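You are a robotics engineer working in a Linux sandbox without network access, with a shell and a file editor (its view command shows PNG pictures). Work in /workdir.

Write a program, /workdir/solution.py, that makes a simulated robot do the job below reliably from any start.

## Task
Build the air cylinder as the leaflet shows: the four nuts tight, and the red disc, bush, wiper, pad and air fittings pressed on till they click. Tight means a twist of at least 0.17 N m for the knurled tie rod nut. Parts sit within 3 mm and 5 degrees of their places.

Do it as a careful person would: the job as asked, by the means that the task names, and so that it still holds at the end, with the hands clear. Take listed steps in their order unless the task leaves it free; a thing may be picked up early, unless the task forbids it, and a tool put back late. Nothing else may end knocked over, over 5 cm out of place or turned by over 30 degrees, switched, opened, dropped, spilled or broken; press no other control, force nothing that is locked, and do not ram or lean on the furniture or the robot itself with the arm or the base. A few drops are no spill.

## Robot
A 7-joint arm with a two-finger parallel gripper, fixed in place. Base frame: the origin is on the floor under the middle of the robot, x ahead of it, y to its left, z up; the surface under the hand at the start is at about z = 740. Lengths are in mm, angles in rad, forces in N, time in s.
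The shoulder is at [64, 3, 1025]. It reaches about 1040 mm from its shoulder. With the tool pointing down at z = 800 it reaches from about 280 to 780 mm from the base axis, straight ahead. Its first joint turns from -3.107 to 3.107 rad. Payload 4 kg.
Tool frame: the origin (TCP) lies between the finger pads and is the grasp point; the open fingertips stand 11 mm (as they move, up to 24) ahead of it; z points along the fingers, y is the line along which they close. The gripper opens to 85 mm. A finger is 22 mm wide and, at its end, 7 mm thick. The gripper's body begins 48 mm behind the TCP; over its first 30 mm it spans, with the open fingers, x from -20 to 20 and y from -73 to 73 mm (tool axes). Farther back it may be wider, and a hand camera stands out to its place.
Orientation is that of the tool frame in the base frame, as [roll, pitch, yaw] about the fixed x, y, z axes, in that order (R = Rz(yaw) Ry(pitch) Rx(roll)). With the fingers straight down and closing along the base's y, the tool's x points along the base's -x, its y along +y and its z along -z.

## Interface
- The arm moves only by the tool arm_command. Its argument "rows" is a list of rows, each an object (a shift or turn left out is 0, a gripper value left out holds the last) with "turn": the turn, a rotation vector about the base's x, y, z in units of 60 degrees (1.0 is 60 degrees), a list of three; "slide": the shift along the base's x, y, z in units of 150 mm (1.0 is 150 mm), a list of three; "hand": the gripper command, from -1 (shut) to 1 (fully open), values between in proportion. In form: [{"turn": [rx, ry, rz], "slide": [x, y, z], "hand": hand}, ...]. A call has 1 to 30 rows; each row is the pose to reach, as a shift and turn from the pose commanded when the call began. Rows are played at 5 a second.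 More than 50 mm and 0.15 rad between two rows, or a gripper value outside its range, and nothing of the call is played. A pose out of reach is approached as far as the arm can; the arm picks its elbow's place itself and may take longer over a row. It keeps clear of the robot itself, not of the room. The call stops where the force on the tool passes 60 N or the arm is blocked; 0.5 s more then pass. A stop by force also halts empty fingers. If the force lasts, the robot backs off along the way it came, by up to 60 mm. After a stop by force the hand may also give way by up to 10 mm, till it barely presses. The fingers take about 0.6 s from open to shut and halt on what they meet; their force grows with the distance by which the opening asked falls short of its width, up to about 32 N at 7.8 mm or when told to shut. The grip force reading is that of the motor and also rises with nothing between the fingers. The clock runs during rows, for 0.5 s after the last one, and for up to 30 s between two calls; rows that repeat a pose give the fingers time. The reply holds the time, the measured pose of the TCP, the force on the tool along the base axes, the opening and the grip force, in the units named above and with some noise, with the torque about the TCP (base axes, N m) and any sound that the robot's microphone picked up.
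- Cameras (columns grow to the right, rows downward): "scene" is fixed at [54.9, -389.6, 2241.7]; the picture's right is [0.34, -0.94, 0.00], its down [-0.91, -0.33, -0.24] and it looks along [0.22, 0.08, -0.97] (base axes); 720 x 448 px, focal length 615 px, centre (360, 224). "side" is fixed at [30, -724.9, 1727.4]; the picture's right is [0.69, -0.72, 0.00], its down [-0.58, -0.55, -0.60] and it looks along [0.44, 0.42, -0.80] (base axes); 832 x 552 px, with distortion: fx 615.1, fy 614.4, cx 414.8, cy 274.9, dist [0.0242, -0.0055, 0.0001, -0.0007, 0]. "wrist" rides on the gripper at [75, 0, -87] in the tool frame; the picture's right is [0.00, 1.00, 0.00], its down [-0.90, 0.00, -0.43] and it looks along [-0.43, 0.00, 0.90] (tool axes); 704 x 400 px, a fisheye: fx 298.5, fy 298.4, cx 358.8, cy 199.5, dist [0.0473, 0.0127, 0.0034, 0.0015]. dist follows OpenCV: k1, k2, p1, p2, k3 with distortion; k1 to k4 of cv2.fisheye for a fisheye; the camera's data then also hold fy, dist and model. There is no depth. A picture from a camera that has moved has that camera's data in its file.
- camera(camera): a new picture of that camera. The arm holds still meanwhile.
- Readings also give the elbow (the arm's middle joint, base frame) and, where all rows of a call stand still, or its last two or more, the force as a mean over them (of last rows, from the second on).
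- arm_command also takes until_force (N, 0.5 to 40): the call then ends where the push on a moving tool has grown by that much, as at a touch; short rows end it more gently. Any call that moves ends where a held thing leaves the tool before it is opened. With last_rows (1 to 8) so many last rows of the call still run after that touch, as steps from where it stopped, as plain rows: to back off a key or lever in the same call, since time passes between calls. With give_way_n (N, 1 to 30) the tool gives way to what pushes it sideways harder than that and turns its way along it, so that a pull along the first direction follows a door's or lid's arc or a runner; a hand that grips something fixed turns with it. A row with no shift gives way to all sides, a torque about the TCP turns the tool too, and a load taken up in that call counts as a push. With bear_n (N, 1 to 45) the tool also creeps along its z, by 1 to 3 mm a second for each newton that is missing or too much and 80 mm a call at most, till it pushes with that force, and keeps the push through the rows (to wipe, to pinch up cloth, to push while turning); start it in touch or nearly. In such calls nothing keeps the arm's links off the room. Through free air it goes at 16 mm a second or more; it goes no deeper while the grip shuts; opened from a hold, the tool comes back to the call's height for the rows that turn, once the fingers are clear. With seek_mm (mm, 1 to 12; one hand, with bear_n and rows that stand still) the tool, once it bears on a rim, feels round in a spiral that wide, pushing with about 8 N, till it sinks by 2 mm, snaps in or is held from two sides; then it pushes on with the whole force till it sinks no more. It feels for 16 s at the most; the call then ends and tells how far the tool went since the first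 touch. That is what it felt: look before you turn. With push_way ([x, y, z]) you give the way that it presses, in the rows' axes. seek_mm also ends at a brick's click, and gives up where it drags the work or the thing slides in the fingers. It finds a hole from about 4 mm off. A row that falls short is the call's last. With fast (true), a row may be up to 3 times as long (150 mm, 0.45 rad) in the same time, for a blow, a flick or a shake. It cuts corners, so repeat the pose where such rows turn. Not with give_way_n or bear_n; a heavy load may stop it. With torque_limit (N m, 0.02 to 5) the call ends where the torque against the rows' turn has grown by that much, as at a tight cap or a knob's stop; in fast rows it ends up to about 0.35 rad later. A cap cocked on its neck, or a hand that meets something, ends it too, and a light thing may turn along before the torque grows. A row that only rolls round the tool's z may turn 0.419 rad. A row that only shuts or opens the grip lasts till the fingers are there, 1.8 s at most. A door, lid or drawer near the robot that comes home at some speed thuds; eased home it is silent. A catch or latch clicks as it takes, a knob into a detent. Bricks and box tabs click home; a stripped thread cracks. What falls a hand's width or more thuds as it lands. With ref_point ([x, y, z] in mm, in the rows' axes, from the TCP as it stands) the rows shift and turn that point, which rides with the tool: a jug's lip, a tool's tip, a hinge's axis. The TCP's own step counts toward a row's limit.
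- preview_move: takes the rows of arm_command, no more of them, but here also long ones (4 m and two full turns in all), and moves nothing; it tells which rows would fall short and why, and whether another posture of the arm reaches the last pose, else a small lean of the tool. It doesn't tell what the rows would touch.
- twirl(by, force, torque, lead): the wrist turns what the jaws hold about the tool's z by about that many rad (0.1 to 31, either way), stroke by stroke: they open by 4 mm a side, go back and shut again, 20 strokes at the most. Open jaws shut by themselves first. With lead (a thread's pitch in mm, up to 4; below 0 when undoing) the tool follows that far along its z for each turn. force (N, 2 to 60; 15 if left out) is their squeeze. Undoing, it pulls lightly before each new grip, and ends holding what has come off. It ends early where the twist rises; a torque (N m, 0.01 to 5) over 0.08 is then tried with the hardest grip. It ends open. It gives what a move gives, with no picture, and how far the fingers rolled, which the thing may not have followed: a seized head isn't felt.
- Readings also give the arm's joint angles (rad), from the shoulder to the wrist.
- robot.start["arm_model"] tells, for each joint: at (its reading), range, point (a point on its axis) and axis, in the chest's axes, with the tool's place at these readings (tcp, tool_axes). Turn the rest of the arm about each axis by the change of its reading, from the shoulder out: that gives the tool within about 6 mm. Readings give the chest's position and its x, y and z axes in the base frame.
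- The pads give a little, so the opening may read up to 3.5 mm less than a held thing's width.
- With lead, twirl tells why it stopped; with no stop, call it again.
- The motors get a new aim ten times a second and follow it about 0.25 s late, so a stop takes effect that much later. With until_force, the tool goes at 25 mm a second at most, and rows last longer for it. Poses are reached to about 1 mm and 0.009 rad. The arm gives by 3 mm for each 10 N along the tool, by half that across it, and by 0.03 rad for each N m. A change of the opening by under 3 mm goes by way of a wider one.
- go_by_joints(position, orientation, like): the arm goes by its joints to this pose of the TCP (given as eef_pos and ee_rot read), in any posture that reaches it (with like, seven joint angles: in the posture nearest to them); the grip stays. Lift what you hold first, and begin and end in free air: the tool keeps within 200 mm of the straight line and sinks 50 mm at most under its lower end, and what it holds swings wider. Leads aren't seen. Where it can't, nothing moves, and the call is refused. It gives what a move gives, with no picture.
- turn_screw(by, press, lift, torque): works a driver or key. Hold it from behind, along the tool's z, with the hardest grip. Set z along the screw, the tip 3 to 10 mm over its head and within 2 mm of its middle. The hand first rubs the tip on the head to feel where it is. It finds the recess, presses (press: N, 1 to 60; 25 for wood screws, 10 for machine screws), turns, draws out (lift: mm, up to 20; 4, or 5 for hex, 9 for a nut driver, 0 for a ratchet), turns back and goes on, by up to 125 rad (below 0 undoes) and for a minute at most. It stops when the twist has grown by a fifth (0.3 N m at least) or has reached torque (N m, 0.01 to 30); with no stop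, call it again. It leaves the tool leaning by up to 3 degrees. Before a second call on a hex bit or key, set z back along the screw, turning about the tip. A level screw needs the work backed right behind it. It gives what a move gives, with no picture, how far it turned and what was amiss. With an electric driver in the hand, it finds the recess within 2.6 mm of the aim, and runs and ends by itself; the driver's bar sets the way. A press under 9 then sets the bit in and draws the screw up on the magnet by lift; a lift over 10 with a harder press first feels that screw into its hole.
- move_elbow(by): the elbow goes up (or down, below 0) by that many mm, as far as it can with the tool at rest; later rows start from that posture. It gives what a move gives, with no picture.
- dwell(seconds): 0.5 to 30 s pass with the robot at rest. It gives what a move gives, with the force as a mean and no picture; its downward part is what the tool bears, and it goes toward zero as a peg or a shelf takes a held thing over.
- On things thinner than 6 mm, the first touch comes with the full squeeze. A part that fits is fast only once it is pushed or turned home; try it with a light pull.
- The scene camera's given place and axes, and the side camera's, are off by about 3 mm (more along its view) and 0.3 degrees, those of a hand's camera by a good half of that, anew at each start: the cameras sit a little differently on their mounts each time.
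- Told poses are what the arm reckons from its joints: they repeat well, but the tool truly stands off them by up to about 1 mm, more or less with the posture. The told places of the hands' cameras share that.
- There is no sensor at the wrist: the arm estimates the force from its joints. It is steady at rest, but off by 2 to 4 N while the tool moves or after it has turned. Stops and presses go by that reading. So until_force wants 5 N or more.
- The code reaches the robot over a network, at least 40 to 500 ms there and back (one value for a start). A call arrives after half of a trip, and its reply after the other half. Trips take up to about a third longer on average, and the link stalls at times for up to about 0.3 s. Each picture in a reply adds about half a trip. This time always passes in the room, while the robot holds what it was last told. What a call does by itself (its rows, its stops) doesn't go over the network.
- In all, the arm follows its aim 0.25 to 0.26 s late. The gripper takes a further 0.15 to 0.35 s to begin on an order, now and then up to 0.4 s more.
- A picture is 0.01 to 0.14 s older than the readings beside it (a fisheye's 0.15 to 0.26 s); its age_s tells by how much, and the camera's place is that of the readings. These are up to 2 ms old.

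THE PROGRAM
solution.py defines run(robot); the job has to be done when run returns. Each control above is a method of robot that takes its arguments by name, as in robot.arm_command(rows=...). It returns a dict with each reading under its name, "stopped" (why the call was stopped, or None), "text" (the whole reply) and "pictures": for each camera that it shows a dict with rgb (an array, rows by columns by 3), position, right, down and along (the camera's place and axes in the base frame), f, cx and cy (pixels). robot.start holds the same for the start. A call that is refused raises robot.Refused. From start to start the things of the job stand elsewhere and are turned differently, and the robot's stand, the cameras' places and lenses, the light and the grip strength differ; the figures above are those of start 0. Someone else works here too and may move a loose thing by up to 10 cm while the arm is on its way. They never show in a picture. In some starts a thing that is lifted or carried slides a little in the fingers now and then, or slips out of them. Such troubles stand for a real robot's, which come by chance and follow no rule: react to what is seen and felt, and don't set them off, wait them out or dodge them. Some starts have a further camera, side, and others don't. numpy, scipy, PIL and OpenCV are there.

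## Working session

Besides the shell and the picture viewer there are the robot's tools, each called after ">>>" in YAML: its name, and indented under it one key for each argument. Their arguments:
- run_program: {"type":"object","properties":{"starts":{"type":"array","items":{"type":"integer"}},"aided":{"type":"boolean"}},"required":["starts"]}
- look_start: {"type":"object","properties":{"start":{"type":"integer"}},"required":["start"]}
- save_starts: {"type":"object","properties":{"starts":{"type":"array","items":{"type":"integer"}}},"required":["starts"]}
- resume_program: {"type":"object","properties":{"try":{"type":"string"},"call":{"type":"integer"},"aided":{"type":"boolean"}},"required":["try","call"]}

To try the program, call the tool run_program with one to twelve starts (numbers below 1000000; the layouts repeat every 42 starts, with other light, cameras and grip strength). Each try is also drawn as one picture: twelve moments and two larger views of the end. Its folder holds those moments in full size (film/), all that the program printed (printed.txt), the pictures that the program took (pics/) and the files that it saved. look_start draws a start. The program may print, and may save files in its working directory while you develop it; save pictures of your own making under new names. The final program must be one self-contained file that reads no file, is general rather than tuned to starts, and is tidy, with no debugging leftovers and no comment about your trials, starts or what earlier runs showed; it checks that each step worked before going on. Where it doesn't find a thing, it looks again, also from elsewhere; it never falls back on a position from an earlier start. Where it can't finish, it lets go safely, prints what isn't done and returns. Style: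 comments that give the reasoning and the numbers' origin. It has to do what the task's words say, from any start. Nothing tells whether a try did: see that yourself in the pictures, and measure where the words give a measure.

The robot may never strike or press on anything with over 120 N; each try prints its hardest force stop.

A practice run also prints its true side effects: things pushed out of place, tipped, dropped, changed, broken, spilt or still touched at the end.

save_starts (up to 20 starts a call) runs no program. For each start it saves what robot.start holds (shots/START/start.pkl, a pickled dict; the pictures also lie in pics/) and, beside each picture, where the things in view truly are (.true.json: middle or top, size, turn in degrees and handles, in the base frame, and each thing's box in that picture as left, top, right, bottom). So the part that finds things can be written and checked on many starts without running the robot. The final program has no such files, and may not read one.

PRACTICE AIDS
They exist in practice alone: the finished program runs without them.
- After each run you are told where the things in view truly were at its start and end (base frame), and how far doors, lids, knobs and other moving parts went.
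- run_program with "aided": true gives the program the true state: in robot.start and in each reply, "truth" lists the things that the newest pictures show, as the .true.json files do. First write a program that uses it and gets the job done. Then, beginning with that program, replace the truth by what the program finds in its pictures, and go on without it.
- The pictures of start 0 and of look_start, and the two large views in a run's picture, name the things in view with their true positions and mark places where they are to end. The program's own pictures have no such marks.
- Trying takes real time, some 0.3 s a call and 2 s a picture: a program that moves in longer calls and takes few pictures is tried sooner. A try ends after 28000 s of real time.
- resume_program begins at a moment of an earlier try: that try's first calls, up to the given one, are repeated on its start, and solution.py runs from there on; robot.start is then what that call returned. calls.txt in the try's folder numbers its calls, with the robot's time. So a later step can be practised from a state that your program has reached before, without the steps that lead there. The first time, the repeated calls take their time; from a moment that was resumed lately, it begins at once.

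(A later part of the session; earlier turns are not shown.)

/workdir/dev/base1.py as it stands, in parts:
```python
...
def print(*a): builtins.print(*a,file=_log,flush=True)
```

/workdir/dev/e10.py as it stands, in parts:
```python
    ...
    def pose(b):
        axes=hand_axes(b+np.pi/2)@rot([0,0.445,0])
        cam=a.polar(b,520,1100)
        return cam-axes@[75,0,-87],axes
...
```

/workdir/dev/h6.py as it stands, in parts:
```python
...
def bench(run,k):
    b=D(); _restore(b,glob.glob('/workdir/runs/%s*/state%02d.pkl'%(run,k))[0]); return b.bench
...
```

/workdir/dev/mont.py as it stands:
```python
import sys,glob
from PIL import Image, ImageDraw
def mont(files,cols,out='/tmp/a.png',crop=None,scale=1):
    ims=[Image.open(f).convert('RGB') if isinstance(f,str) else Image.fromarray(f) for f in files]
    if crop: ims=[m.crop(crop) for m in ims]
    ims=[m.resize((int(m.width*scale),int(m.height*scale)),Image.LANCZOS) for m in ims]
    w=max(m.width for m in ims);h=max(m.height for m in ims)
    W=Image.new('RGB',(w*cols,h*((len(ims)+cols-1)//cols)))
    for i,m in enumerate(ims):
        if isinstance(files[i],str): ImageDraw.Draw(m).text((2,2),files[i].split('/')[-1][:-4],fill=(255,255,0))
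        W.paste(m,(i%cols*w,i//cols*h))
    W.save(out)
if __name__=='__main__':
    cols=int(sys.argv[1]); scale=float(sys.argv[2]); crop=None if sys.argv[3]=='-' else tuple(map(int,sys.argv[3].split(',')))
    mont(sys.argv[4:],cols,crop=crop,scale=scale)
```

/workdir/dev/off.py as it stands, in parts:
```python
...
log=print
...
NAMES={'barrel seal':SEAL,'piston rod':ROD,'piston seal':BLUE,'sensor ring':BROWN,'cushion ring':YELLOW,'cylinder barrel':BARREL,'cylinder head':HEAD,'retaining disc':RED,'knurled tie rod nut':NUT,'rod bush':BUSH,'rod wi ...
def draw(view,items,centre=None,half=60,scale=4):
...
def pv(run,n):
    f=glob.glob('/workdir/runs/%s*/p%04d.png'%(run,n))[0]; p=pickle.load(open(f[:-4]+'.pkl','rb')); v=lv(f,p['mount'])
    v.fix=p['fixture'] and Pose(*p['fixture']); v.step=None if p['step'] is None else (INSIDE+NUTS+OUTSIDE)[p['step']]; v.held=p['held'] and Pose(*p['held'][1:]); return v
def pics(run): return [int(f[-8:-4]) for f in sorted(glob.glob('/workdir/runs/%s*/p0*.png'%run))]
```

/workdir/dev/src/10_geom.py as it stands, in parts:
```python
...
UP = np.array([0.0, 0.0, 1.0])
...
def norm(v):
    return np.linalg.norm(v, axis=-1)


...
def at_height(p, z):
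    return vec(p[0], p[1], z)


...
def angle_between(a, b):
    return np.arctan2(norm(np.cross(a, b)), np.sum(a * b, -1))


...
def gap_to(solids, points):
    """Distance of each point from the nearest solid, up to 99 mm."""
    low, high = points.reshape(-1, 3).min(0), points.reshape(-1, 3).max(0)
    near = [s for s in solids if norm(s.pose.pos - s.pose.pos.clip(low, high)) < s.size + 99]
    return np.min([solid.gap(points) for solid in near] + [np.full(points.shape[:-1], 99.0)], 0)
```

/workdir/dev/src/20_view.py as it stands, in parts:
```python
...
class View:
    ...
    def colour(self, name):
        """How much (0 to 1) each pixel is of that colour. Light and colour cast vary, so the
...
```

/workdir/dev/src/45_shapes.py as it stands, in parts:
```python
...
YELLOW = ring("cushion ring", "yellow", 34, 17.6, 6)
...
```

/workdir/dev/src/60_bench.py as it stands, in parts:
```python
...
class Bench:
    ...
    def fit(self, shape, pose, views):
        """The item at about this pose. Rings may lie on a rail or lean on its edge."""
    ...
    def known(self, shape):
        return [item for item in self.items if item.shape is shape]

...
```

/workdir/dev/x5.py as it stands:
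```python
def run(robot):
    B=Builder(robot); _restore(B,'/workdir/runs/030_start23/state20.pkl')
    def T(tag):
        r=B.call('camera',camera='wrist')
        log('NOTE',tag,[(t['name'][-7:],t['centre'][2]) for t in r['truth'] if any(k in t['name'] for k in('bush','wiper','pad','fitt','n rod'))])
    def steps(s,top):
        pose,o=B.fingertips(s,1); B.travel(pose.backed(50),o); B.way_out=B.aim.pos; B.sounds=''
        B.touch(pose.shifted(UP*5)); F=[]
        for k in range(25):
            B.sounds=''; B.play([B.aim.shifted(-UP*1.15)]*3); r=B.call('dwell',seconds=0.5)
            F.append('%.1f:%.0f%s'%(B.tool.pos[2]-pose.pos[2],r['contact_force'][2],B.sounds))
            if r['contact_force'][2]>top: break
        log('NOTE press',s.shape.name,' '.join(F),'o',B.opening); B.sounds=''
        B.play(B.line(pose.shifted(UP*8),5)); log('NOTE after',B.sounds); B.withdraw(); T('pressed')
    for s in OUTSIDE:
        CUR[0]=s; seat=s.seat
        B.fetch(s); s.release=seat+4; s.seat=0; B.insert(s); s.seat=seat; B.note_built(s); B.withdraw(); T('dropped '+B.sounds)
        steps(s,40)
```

```bash
cd /workdir/dev; ./lf 030_start14 'JOB 5' XXX | grep -vE "^ #[0-9]+ [0-9]+ \[.*o 8[45]" | head -60;  ./lf 033_start23 'NOTE press air' XXX | tail -14
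```

```text
JOB 5 fit cushion ring after call 249 real 392
 #250 9 [245.5, 524.3, 852.8] y0.78 l-0.00 -0.00 o 46.5 0.0 t 435.9 
 TRUTH [246.0, 524.0, 743.0] fix [-65.9 246.5] foot 0.0 tilt 0 yaw -50.0
 recheck cushion ring 1 [246.83 524.09 747.62] moved [1.23 0.26 4.69] tilt 12.8 s 0.81 False
 #252 4 [253.3, 517.4, 786.4] y0.74 l0.22 -0.00 o 46.5 0.1 t 438.1 
 TRUTH [246.0, 524.0, 743.0] fix [-65.9 246.5] foot 0.0 tilt 0 yaw -50.0
 recheck cushion ring 2 [245.18 523.26 744.89] moved [-1.65 -0.84 -2.73] tilt 8.7 s 0.75 False
 #254 7 [239.4, 521.0, 784.6] y0.85 l-0.08 -0.13 o 46.5 0.1 t 440.9 
 TRUTH [246.0, 524.0, 743.0] fix [-65.9 246.5] foot 0.0 tilt 0 yaw -50.0
 recheck cushion ring 3 [245.32 523.27 745.12] moved [0.14 0.01 0.23] tilt 9.0 s 0.76 False
 #256 4 until=6 [242.5, 521.3, 765.5] y0.72 l-0.04 -0.15 o 46.5 0.0 t 443.3 
 #257 2 [242.9, 524.8, 770.8] y0.72 l-0.04 -0.16 o 19.5 0.1 t 444.8 
 #258 2 [242.9, 524.8, 771.0] y0.72 l-0.04 -0.16 o 46.5 0.0 t 446.8 
 #259 2 [239.6, 521.2, 784.2] y0.85 l-0.07 -0.13 o 46.5 0.1 t 447.9 
SETBACK the cushion ring was not in the fingers
 #260 2 [239.8, 521.4, 784.4] y0.85 l-0.07 -0.13 o 46.5 0.1 t 449.0 
 TRUTH [252.0, 521.0, 743.0] fix [-63.8 240.2] foot 0.0 tilt 0 yaw -65.0
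 TRUTH [252.0, 521.0, 743.0] fix [-63.8 240.2] foot 0.0 tilt 0 yaw -65.0
 TRUTH [252.0, 521.0, 743.0] fix [-63.8 240.2] foot 0.0 tilt 0 yaw -65.0
 find cushion ring 0.97/0.79@252,520,3,0 0.90/0.82@252,521,5,10
 #267 13 [252.0, 521.1, 852.8] y-2.35 l-0.00 -0.00 o 46.5 0.0 t 466.1 
 TRUTH [252.0, 521.0, 743.0] fix [-63.8 240.2] foot 0.0 tilt 0 yaw -65.0
 recheck cushion ring 1 [251.33 521.28 745.29] moved [-0.77 0.63 2.35] tilt 7.2 s 0.78 False
 #269 4 [247.1, 524.4, 785.1] y-2.23 l0.13 0.00 o 46.5 0.1 t 468.6 
 TRUTH [252.0, 521.0, 743.0] fix [-63.8 240.2] foot 0.0 tilt 0 yaw -65.0
 recheck cushion ring 2 [252.42 522.16 741.37] moved [ 1.09 0.88 -3.92] tilt 5.6 s 0.66 False
 #271 3 [248.8, 523.5, 781.0] y-2.37 l0.09 0.05 o 46.5 0.0 t 470.7 
 TRUTH [252.0, 521.0, 743.0] fix [-63.8 240.2] foot 0.0 tilt 0 yaw -65.0
 recheck cushion ring 3 [251.67 521.52 742.93] moved [-0.75 -0.64 1.57] tilt 0.0 s 0.70 False
 #273 4 until=6 [251.1, 521.2, 764.0] y-2.35 l-0.00 0.00 o 46.5 0.1 t 473.3 
 #274 2 [251.8, 521.4, 764.1] y-2.35 l-0.00 0.01 o 33.7 36.1 t 474.8 
HELD cushion ring [ 0.13 -0. 24.17] pitch 0.005
 #275 3 [251.5, 521.2, 793.7] y-2.35 l-0.00 0.01 o 33.7 35.3 t 476.1 
 #276 17 [396.1, 455.0, 881.6] y2.93 l-0.02 0.01 o 20.5 0.6 t 479.3 stopped in row 12: the held thing left the tool 
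SETBACK the arm did not get through (stopped in row 12: the held thing left the tool)
 #277 2 [394.3, 453.3, 876.0] y2.94 l-0.01 0.00 o 20.5 0.0 t 480.4 
 #278 2 [394.3, 453.3, 875.9] y2.94 l-0.01 0.00 o 44.6 0.1 t 481.9 
 TRUTH [331.0, 586.0, 756.0] fix [ 38. 230.3] foot -4.0 tilt 90 yaw -73.0
 TRUTH [331.0, 586.0, 756.0] fix [ 38. 230.3] foot -4.0 tilt 90 yaw -73.0
 TRUTH [331.0, 586.0, 756.0] fix [ 38. 230.3] foot -4.0 tilt 90 yaw -73.0
 find cushion ring 
 find cushion ring 
 find cushion ring 
 TRUTH [331.0, 586.0, 756.0] fix [ 38. 230.3] foot -4.0 tilt 90 yaw -73.0
 TRUTH [331.0, 586.0, 756.0] fix [ 38. 230.3] foot -4.0 tilt 90 yaw -73.0
 TRUTH [331.0, 586.0, 756.0] fix [ 38. 230.3] foot -4.0 tilt 90 yaw -73.0
 TRUTH [331.0, 586.0, 756.0] fix [ 38. 230.3] foot -4.0 tilt 90 yaw -73.0
 TRUTH [331.0, 586.0, 756.0] fix [ 38. 230.3] foot -4.0 tilt 90 yaw -73.0
 TRUTH [331.0, 586.0, 756.0] fix [ 38. 230.3] foot -4.0 tilt 90 yaw -73.0
 TRUTH [331.0, 586.0, 756.0] fix [ 38. 230.3] foot -4.0 tilt 90 yaw -73.0
 TRUTH [331.0, 586.0, 756.0] fix [ 38. 230.3] foot -4.0 tilt 90 yaw -73.0
 TRUTH [331.0, 586.0, 756.0] fix [ 38. 230.3] foot -4.0 tilt 90 yaw -73.0
 TRUTH [331.0, 586.0, 756.0] fix [ 38. 230.3] foot -4.0 tilt 90 yaw -73.0
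 TRUTH [331.0, 586.0, 756.0] fix [ 38. 230.3] foot -4.0 tilt 90 yaw -73.0
 TRUTH [331.0, 586.0, 756.0] fix [ 38. 230.3] foot -4.0 tilt 90 yaw -73.0
 TRUTH [331.0, 586.0, 756.0] fix [ 38. 230.3] foot -4.0 tilt 90 yaw -73.0
 find cylinder head 1.28/0.93@681,301,17,0
 find cylinder barrel 1.22/0.87@619,402,32,0
 find pressure pad 1.39/0.97@151,507,11,0
 find rod bush 0.98/0.70@717,73,11,0 0.66/0.55@720,75,12,179 0.46/0.28@624,436,12,79
 #279 3 [510.1, -158.1, 952.5] y-1.57 l0.00 0.00 o 0.0 24.7 t 1503.6 
 TRUTH [628.0, -65.0, 747.0] fix [117.9 34.4] foot 0.0 tilt 90 yaw 171.0
NOTE pressed [('ton rod', 835.0), ('od bush', 866.0), ('er ring', 882.0), ('ure pad', 903.0), ('fitting', 747.0)]
 #281 13 [633.8, -65.3, 864.6] y-0.16 l-0.00 -0.05 o 26.0 0.0 t 1508.1 
 TRUTH [628.0, -65.0, 747.0] fix [117.9 34.4] foot 0.0 tilt 90 yaw 171.0
 recheck air fitting 1 [627.61 -65.21 748.02] moved [-1.36 -0.83 0. ] tilt 96.0 s 0.61 False
 #283 4 [636.7, -66.0, 794.9] y-0.13 l-0.00 -0.05 o 26.0 0.0 t 1510.6 
 TRUTH [628.0, -65.0, 747.0] fix [117.9 34.4] foot 0.0 tilt 90 yaw 171.0
 recheck air fitting 2 [627.77 -64.82 748.02] moved [ 0.17 0.38 -0. ] tilt 96.0 s 0.53 False
 find air fitting 0.82/0.56@626,-64,8,95 0.69/0.39@645,-68,14,0 0.34/0.20@620,-64,14,179
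 #285 6 until=6 [636.4, -65.9, 767.2] y-0.14 l0.00 -0.05 o 26.0 0.1 t 1514.5 
 #286 2 [636.6, -66.0, 767.7] y-0.14 l0.00 -0.05 o 16.8 30.7 t 1516.1 
 #287 2 [636.6, -66.0, 767.6] y-0.14 l0.00 -0.05 o 26.0 0.0 t 1517.8 
 #288 2 [636.0, -66.4, 795.7] y-0.13 l-0.00 -0.05 o 26.0 0.1 t 1519.0 
```

```bash
cd /workdir/dev; ./lf 030_start14 'JOB 5' XXX | grep -vE "^ #[0-9]+ [0-9]+ \[.*o 8[45]" | uniq | tail -22; ls ../runs/030_start14/p03*.png | tail -3; python mont.py 2 1 - ../runs/030_start14/p0251.png ../runs/030_start14/p0255.png $(ls ../runs/030_start14/p03*.png | tail -1) ../runs/033_start23/p0284.png
```

```text
 #337 12 [256.2, 563.7, 857.6] y-2.83 l0.00 0.67 o 45.9 0.0 t 566.4 
 TRUTH [331.0, 586.0, 756.0] fix [ 38. 230.3] foot -4.0 tilt 90 yaw -73.0
 recheck cushion ring 1 [333.63 586.79 754.75] moved [ 1.35 -1.71 0.9 ] tilt 89.7 s 0.87 False
 #339 4 [292.9, 573.9, 798.3] y-2.84 l0.00 0.79 o 45.9 0.1 t 569.5 
 TRUTH [331.0, 586.0, 756.0] fix [ 38. 230.3] foot -4.0 tilt 90 yaw -73.0
 recheck cushion ring 2 [331.58 586.23 756.2 ] moved [-2.05 -0.56 1.45] tilt 87.9 s 0.85 False
 #341 6 [310.3, 580.3, 812.1] y-2.86 l-0.00 0.40 o 45.9 0.1 t 573.1 
 TRUTH [331.0, 586.0, 756.0] fix [ 38. 230.3] foot -4.0 tilt 90 yaw -73.0
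 recheck cushion ring 3 [331.27 586.28 756.29] moved [-0.31 0.04 0.09] tilt 88.1 s 0.85 False
 #343 2 [305.4, 578.0, 809.4] y-2.84 l-0.00 0.50 o 45.9 0.1 t 575.7 
 TRUTH [331.0, 586.0, 756.0] fix [ 38. 230.3] foot -4.0 tilt 90 yaw -73.0
 recheck cushion ring 4 [332.01 586.69 755.9 ] moved [ 0.73 0.41 -0.4 ] tilt 88.7 s 0.84 False
 #345 2 [312.4, 581.2, 811.9] y-2.85 l0.00 0.39 o 46.5 0.1 t 578.3 
 TRUTH [331.0, 586.0, 756.0] fix [ 38. 230.3] foot -4.0 tilt 90 yaw -73.0
 recheck cushion ring 5 [330.57 586.16 756.78] moved [-1.44 -0.53 0.88] tilt 89.0 s 0.84 False
 #347 2 [305.3, 578.3, 810.9] y-2.85 l-0.00 0.49 o 45.9 0.1 t 580.9 
 TRUTH [331.0, 586.0, 756.0] fix [ 38. 230.3] foot -4.0 tilt 90 yaw -73.0
 recheck cushion ring 6 [330.48 586.19 756.91] moved [-0.09 0.03 0.13] tilt 89.4 s 0.84 False
 #349 10 until=6 [325.0, 586.4, 771.6] y-2.84 l-0.01 0.48 o 46.9 0.3 t 585.1 
 #350 2 [324.5, 586.6, 772.4] y-2.84 l-0.01 0.48 o 33.7 35.4 t 586.6 
HELD cushion ring [ 4.9 0. 14.93] pitch 2.043
 #351 4 [313.6, 580.6, 795.2] y-2.84 l-0.00 0.48 o 33.7 35.9 t 588.1 
../runs/030_start14/p0344.png
../runs/030_start14/p0346.png
../runs/030_start14/p0348.png
```

View /tmp/a.png

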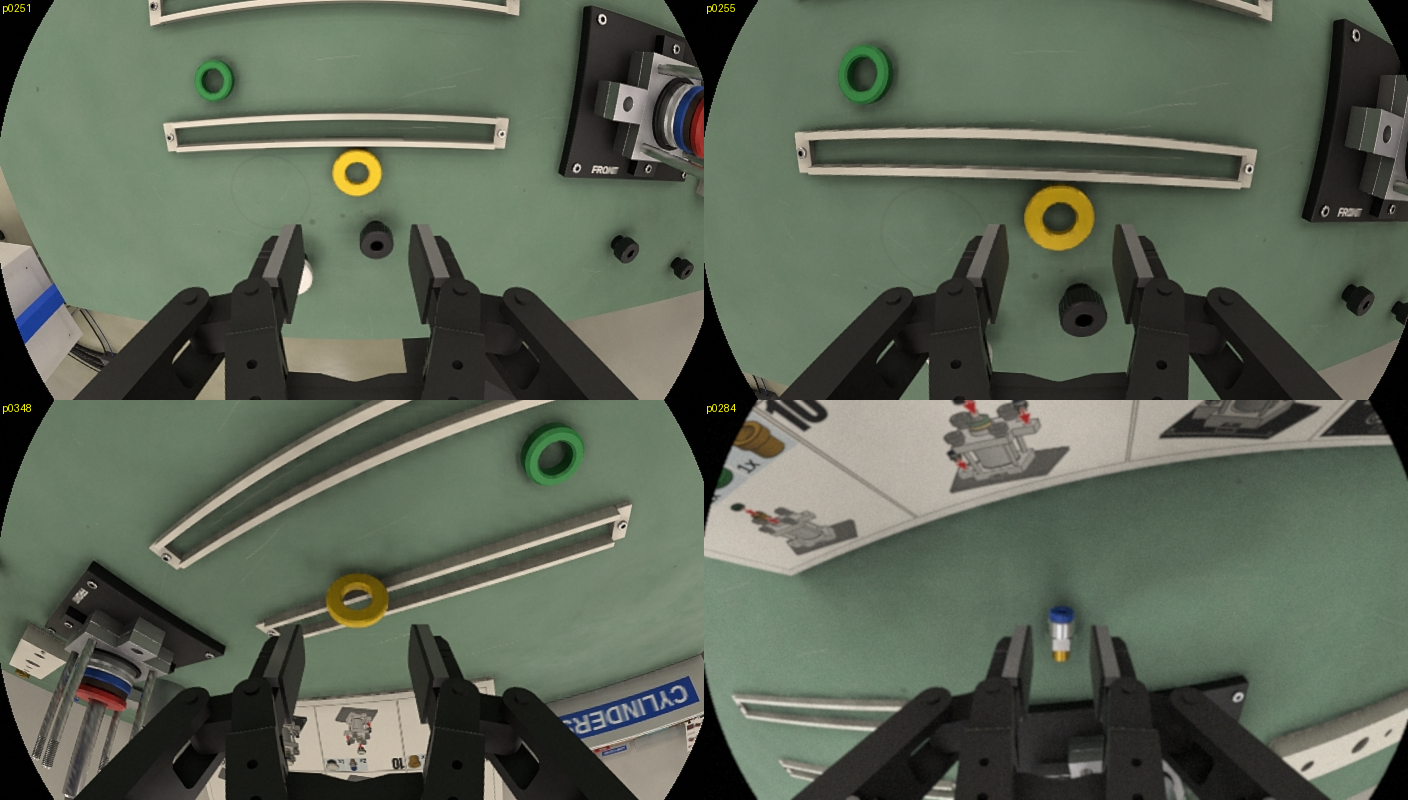

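```bash
cd /workdir/dev; F=1 ./lf 030_start3 'JOB 5' 'JOB 6' | grep -vE "^ #[0-9]+ [0-9]+ \[.*o 8[45]" | uniq | grep -v "find [^c]" | head -52; python mont.py 2 1 - $(ls ../runs/030_start3/p01[345]*.png | sed -n '1,2p')
```

```text
JOB 5 fit cushion ring after call 131 real 282
 #132 13 [366.2, 138.3, 850.5] y1.02 l-0.39 -0.08 F [0.2, -1.0, 1.7] o 46.0 0.0 t 266.8 
 TRUTH [411.0, 129.0, 750.0] fix [-48.7 278.8] foot -2.0 tilt 26 yaw -82.0
 recheck cushion ring 1 [410.8 129.3 748.63] moved [ 0.44 -0.18 -1.09] tilt 26.4 s 0.61 False
 #134 4 [392.1, 130.0, 785.7] y0.95 l-0.40 -0.08 F [-1.3, 0.5, -0.2] o 46.0 0.0 t 269.1 
 TRUTH [411.0, 129.0, 750.0] fix [-48.7 278.8] foot -2.0 tilt 26 yaw -82.0
 recheck cushion ring 2 [410.6 129.65 749.22] moved [-0.2 0.35 0.6 ] tilt 25.9 s 0.71 False
 #136 4 until=6 [398.2, 127.6, 771.3] y0.98 l-0.39 -0.08 F [1.3, 0.3, 1.5] o 46.0 0.2 t 271.6 stopped in row 4: FORCE 
 #137 2 [391.7, 129.9, 785.2] y0.94 l-0.40 -0.08 F [1.2, 0.0, 0.0] o 46.0 0.1 t 272.7 
SETBACK the cushion ring could not be got between the fingers
 #138 2 [391.7, 129.8, 785.0] y0.94 l-0.40 -0.08 F [1.4, 0.5, 0.3] o 46.0 0.0 t 273.8 
 TRUTH [411.0, 129.0, 750.0] fix [-48.7 278.8] foot -2.0 tilt 26 yaw -82.0
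 find cushion ring 0.88/0.74@410,129,11,28 0.78/0.74@410,129,11,28
 #145 16 [368.1, 145.8, 852.5] y1.02 l-0.42 0.00 F [1.0, -1.7, 1.9] o 46.0 0.1 t 290.4 
 TRUTH [411.0, 129.0, 750.0] fix [-48.7 278.8] foot -2.0 tilt 26 yaw -82.0
 recheck cushion ring 1 [410.47 129.95 750.6 ] moved [-0.35 0.62 -1. ] tilt 27.0 s 0.66 False
 #147 4 [391.6, 130.4, 787.6] y0.98 l-0.40 -0.09 F [1.7, -0.4, 1.3] o 46.0 0.1 t 292.7 
 TRUTH [411.0, 129.0, 750.0] fix [-48.7 278.8] foot -2.0 tilt 26 yaw -82.0
 recheck cushion ring 2 [410.65 129.51 749.35] moved [ 0.18 -0.44 -1.25] tilt 25.0 s 0.70 False
 #149 5 until=6 [398.9, 127.2, 770.8] y1.00 l-0.37 -0.07 F [-0.6, 0.1, 3.1] o 46.0 0.1 t 295.4 stopped in row 5: FORCE 
 #150 2 [398.2, 127.3, 775.2] y1.00 l-0.38 -0.07 F [-2.6, 0.3, 11.2] o 23.1 9.4 t 297.6 
 #151 2 [397.7, 127.4, 775.9] y1.00 l-0.38 -0.08 F [0.4, -1.0, 0.0] o 46.0 0.1 t 300.1 
 #152 2 [391.7, 130.2, 787.7] y0.98 l-0.41 -0.09 F [0.4, 0.9, -1.7] o 46.0 0.0 t 301.2 
SETBACK the cushion ring was not in the fingers
 #153 2 [391.8, 130.2, 787.7] y0.98 l-0.41 -0.09 F [-0.1, 0.8, -1.4] o 46.0 0.1 t 302.3 
 TRUTH [407.0, 132.0, 749.0] fix [-52.7 281.8] foot -2.0 tilt 21 yaw -78.0
 find cushion ring 0.63/0.69@407,132,9,22 0.54/0.70@407,132,9,23
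 TRUTH [407.0, 132.0, 749.0] fix [-52.7 281.8] foot -2.0 tilt 21 yaw -78.0
 find cylinder head 1.09/0.78@598,-479,17,0
 find cylinder barrel 1.28/0.93@524,-340,32,0
 find cushion ring 0.70/0.79@406,132,8,21 0.60/0.79@406,132,8,21
 #186 30 [368.9, 142.7, 852.2] y1.27 l-0.36 0.06 F [1.4, -1.4, 0.3] o 46.0 0.0 t 374.9 
 #187 1 [369.2, 142.6, 852.5] y1.27 l-0.36 0.06 F [1.5, -1.1, 0.1] o 46.0 0.0 t 375.9 
 TRUTH [407.0, 132.0, 749.0] fix [-52.7 281.8] foot -2.0 tilt 21 yaw -78.0
 recheck cushion ring 1 [407.04 132.76 749.44] moved [0.15 0.65 0.6 ] tilt 22.1 s 0.62 False
 #189 4 [391.2, 132.4, 787.5] y1.29 l-0.37 0.05 F [0.4, 0.2, -0.1] o 46.0 0.0 t 378.0 
 TRUTH [407.0, 132.0, 749.0] fix [-52.7 281.8] foot -2.0 tilt 21 yaw -78.0
 recheck cushion ring 2 [407.38 132.16 748.32] moved [ 0.34 -0.61 -1.13] tilt 20.5 s 0.63 False
 #191 5 until=6 [398.3, 128.3, 770.3] y1.28 l-0.35 0.06 F [-0.6, -1.0, 4.3] o 46.3 0.2 t 380.6 
 #192 2 [398.8, 128.9, 770.2] y1.28 l-0.35 0.06 F [-1.9, -1.6, 2.8] o 34.1 21.7 t 382.1 
HELD cushion ring [ 7.36 -0. 25.67] pitch 0.157
 #193 4 [389.0, 133.4, 797.0] y1.28 l-0.35 0.06 F [-1.5, -1.5, -2.0] o 34.1 21.8 t 383.6 
 #194 8 [377.9, 307.9, 801.0] y1.04 l0.00 0.16 F [-2.2, 0.6, -1.0] o 34.1 21.9 t 386.1 
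 #195 9 until=6 [377.5, 307.0, 766.8] y1.04 l0.00 0.16 F [-0.1, 1.6, 2.7] o 34.1 21.5 t 388.7 stopped in row 9: FORCE 
 #196 2 [377.6, 307.0, 766.8] y1.04 l0.00 0.16 F [0.4, 1.4, 2.2] o 43.9 0.1 t 390.2 
 #197 2 [379.5, 310.2, 787.3] y1.04 l0.00 0.16 F [0.8, -1.8, -1.5] o 43.9 0.1 t 391.4 
 #198 8 [376.4, 306.0, 1029.7] y0.77 l-0.00 -0.00 F [0.7, 0.7, -0.5] o 43.9 0.0 t 393.8 
 #199 go_by_joints [375.7, 306.6, 1030.6] y0.78 l0.00 0.00 F [1.1, 0.3, -2.3] o 43.9 0.1 t 397.5 
 #200 7 [378.9, 309.0, 852.6] y0.78 l0.00 -0.00 F [2.0, -1.1, 0.8] o 46.0 0.1 t 399.7 
 TRUTH [379.0, 310.0, 743.0] fix [-80.3 459.8] foot 0.0 tilt 0 yaw -92.0
 recheck cushion ring 1 [379.09 310.03 742.87] moved [-0.04 0.15 -0.43] tilt 0.0 s 0.70 False
 #202 4 [379.4, 310.7, 783.4] y0.78 l0.00 0.00 F [0.1, -0.6, 0.5] o 46.0 0.0 t 401.7 
```

View /tmp/a.png

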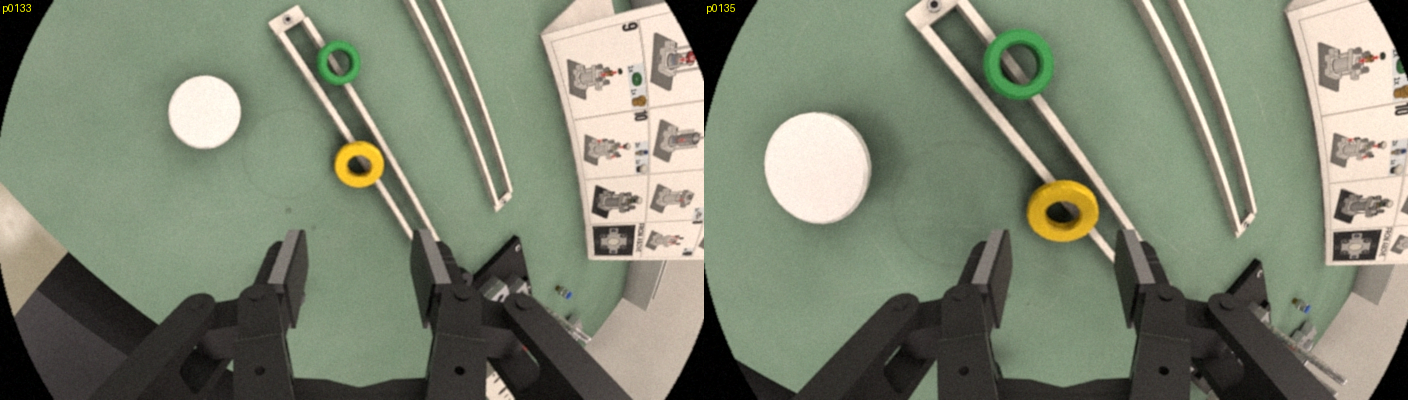

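```bash
cd /workdir/dev; cat h6.py | head -20; cat off.py
```

```text
from off import *
exec(open('devlog.py').read().split('STEPS=')[1].split('_insist=')[0].split('\n',1)[1])
class D(Builder):
    def __init__(s):
        s.jobs=[(None,st) for st in INSIDE+NUTS*3+OUTSIDE]
def bench(run,k):
    b=D(); _restore(b,glob.glob('/workdir/runs/%s*/state%02d.pkl'%(run,k))[0]); return b.bench
if __name__=='__main__':
    b=bench('024_start14',3); b.items=[i for i in b.items if i.shape is not BROWN]
    P=[n for n in pics('024_start14') if n>162][:3]; V=[pv('024_start14',n) for n in P]; t0=time.time()
    b.find(b.chart(V,vec(398,461,b.z),(240,240)),BROWN,least=.7); print(time.time()-t0,[t for t in V[1].truth if 'sensor' in t['name']])
import glob,pickle,json,sys,os,time
sys.path.insert(0,"/workdir/dev")
from PIL import Image
for _f in sorted(glob.glob('/workdir/dev/src/*.py')): exec(compile(open(_f).read(),_f,'exec'))
np.set_printoptions(precision=2,suppress=True,linewidth=200)
from mont import mont
log=print
def lv(f,mount=np.zeros(12)):
    p=pickle.load(open(f[:-4]+'.pkl','rb')); p['rgb']=np.array(Image.open(f[:-4]+'.png').convert('RGB')); v=View(p,Pose(*p['pose'][:2]),p['pose'][2],mount); v.truth=p.get('truth'); v.file=f; return v
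NAMES={'barrel seal':SEAL,'piston rod':ROD,'piston seal':BLUE,'sensor ring':BROWN,'cushion ring':YELLOW,'cylinder barrel':BARREL,'cylinder head':HEAD,'retaining disc':RED,'knurled tie rod nut':NUT,'rod bush':BUSH,'rod wiper ring':WIPER,'pressure pad':PAD,'air fitting':FITTING}
def draw(view,items,centre=None,half=60,scale=4):
    c=np.round(view.project(items[0][1].out(UP*items[0][0].height/2) if centre is None else centre)).astype(int)
    M=np.array([[scale,0,scale*(half-c[0])],[0,scale,scale*(half-c[1])]],float)
    im=cv2.warpAffine(view.rgb.astype(np.uint8),M,(int(2*half*scale),)*2,flags=cv2.INTER_CUBIC)
    for s,p in items:
        for q in view.project(p.out(s.outline(p.into(view.pos))[0])):
            cv2.circle(im,tuple(int(round(k)) for k in M@[*q,1]),1,(255,0,255),-1)
    return im

SURVEYS=[0,2,3,4,5,7,10,11,13,14,23,31]
def survey(d):
    if isinstance(d,int): d='019_start%d'%d
    V=[lv(f) for f in sorted(glob.glob('/workdir/runs/%s/p0*.png'%d))[:13]]
    m=np.r_[np.zeros(6),np.mean([v.offset for v in V],0)]
    T={}
    for v in V:
        v.remount(m)
        for t in v.truth or []: T[(t['name'],tuple(t['centre']))]=t
    return V,list(T.values())
def pv(run,n):
    f=glob.glob('/workdir/runs/%s*/p%04d.png'%(run,n))[0]; p=pickle.load(open(f[:-4]+'.pkl','rb')); v=lv(f,p['mount'])
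    v.fix=p['fixture'] and Pose(*p['fixture']); v.step=None if p['step'] is None else (INSIDE+NUTS+OUTSIDE)[p['step']]; v.held=p['held'] and Pose(*p['held'][1:]); return v
def pics(run): return [int(f[-8:-4]) for f in sorted(glob.glob('/workdir/runs/%s*/p0*.png'%run))]
```

```bash
cd /workdir/dev; python - <<'E'
import re
s=open('off.py').read()
s=s.replace("def pv(run,n):\n    f=glob.glob('/workdir/runs/%s*/p%04d.png'%(run,n))[0]","def rd(run): return sorted(glob.glob('/workdir/runs/%s*'%run))[0]\ndef pv(run,n):\n    f=rd(run)+'/p%04d.png'%n")
s=s.replace("glob.glob('/workdir/runs/%s*/p0*.png'%run)","glob.glob(rd(run)+'/p[0-9]*.png')")
open('off.py','w').write(s)
s=open('h6.py').read().replace("glob.glob('/workdir/runs/%s*/state%02d.pkl'%(run,k))[0]","rd(run)+'/state%02d.pkl'%k"); open('h6.py','w').write(s)
E
cat > r1.py <<'E'
from h6 import *
import off
off.log=lambda *a:0
for run in sys.argv[1:]:
  for d in sorted(glob.glob('/workdir/runs/%s*'%run)):
    run=os.path.basename(d); L=open(d+'/log.txt').read()
    for k in (0,2,3,4,5,21):
        if 'JOB %d '%k not in L or not os.path.exists(d+'/state%02d.pkl'%k): continue
        n0=int(L.split('JOB %d '%k)[1].split('call ')[1].split()[0]); b=bench(run,k)
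        V=[pv(run,n) for n in [n for n in pics(run) if n>n0][:2]]
        if len(V)<2: continue
        sh=V[0].step.shape; it=b.known(sh)
        t=[t for t in V[0].truth or [] if NAMES.get(t['name']) is sh]
        if not it or not t or not sh.flat: continue
        it=it[0]; t=t[0]
        if gap_to(b.low,at_height(it.middle,b.z+4))>sh.radius+4: continue
        out=[it]
        for m in (1,2): out.append(b.fit(sh,out[-1].pose,V[:m]))
        print(run[-7:],sh.name[:8],'T z%.0f t%2d'%(t['centre'][2]-740,t['tilt']),*['| %4.1f %4.1f t%4.1f'%(norm((i.middle-t['centre'])[:2]),i.middle[2]-b.z-t['centre'][2]+740,np.degrees(angle_between(i.pose.axis,UP))-t['tilt']) for i in out])
E
python r1.py 030
```

```text
_start0 barrel s T z7 t11 |  0.2 -0.5 t 1.0 |  0.5 -0.1 t 0.8 |  0.4  1.7 t 2.3
_start1 barrel s T z10 t 0 |  1.4 -0.0 t 0.0 |  1.4 -0.0 t 0.0 |  1.3 -0.0 t 0.0
_start1 retainin T z12 t 0 |  1.0  0.0 t 0.0 |  1.0 -2.1 t 5.5 |  0.6  0.0 t 0.0
_start1 rod wipe T z12 t 0 |  0.1  0.0 t 0.0 |  0.4  0.0 t 0.0 |  0.5  0.0 t 0.0
start10 barrel s T z7 t11 |  1.5  0.3 t 0.5 |  0.3 -0.3 t-0.5 |  0.4  0.8 t-0.7
start10 retainin T z12 t 0 |  1.6  0.0 t 0.0 |  0.8 -0.0 t 0.0 |  0.7  0.0 t 0.0
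start10 cushion  T z10 t28 |  0.8  2.2 t-8.7 |  1.2 -0.1 t-3.2 |  0.9  1.0 t 5.5
start14 barrel s T z8 t12 |  0.2  0.2 t 0.5 |  1.0  0.3 t 0.2 |  0.6  0.1 t 0.1
start14 retainin T z12 t 0 |  0.4  0.0 t 0.0 |  1.2 -1.6 t 6.9 |  1.0 -0.0 t 0.0
start14 cushion  T z3 t 0 |  0.4  0.0 t 0.0 |  0.8  4.7 t12.8 |  1.1  2.0 t 8.7
start23 piston s T z11 t17 |  0.2  0.8 t 0.6 |  0.6 -0.0 t 2.2 |  0.8  1.0 t 0.1
start23 retainin T z12 t 0 |  0.9  0.0 t 0.0 |  0.5 -0.0 t 0.0 |  0.5  0.0 t 0.0
start23 cushion  T z11 t 0 |  1.5  0.0 t 0.0 |  2.2 -3.0 t16.7 |  1.0 -0.5 t16.5
_start3 piston s T z11 t18 |  0.9  0.6 t 0.2 |  1.3  0.3 t 0.1 |  1.3  0.8 t 0.1
_start3 retainin T z12 t 0 |  0.5  0.0 t 0.0 |  0.4 -0.0 t 0.0 |  0.6  0.0 t 0.0
_start3 cushion  T z10 t26 |  0.8 -0.2 t 0.3 |  0.4 -1.2 t 0.4 |  0.8 -0.7 t-0.1
start31 barrel s T z10 t 0 |  0.6 -0.0 t 0.0 |  0.5  0.0 t 0.0 |  0.3  0.0 t 0.0
start31 retainin T z12 t 0 |  0.6  0.0 t 0.0 |  1.2 -0.0 t 0.0 |  1.2 -0.0 t 0.0
_start4 piston s T z10 t16 |  0.7  0.5 t-1.6 |  0.8  0.7 t 0.7 |  0.4 -0.1 t 0.5
_start4 retainin T z12 t 0 |  0.9  0.0 t 0.0 |  0.3 -0.0 t 0.0 |  0.4  0.0 t 0.0
```

```bash
cd /workdir/dev; cat > r2.py <<'E'
from h6 import *
import off
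off.log=lambda *a:0
ims=[]
for run in ('030_start10','030_start14','030_start23','030_start3'):
    d=rd(run); L=open(d+'/log.txt').read(); k=5
    n0=int(L.split('JOB %d '%k)[1].split('call ')[1].split()[0]); b=bench(run,k)
    V=[pv(run,n) for n in [n for n in pics(run) if n>n0][:2]]
    it=b.known(YELLOW)[0]; f=b.fit(YELLOW,b.fit(YELLOW,it.pose,V[:1]).pose,V)
    v=V[1]; a=draw(v,[],it.middle,45,3.5); c=draw(v,[(YELLOW,f.pose)],it.middle,45,3.5)
    v.rgb=np.repeat(v.colour('yellow')[...,None],3,2)*255
    ims.append(np.vstack([a,c,draw(v,[],it.middle,45,3.5)]))
Image.fromarray(np.hstack(ims)).save('/tmp/a.png')
E
python r2.py
```

```text
(no output)
```

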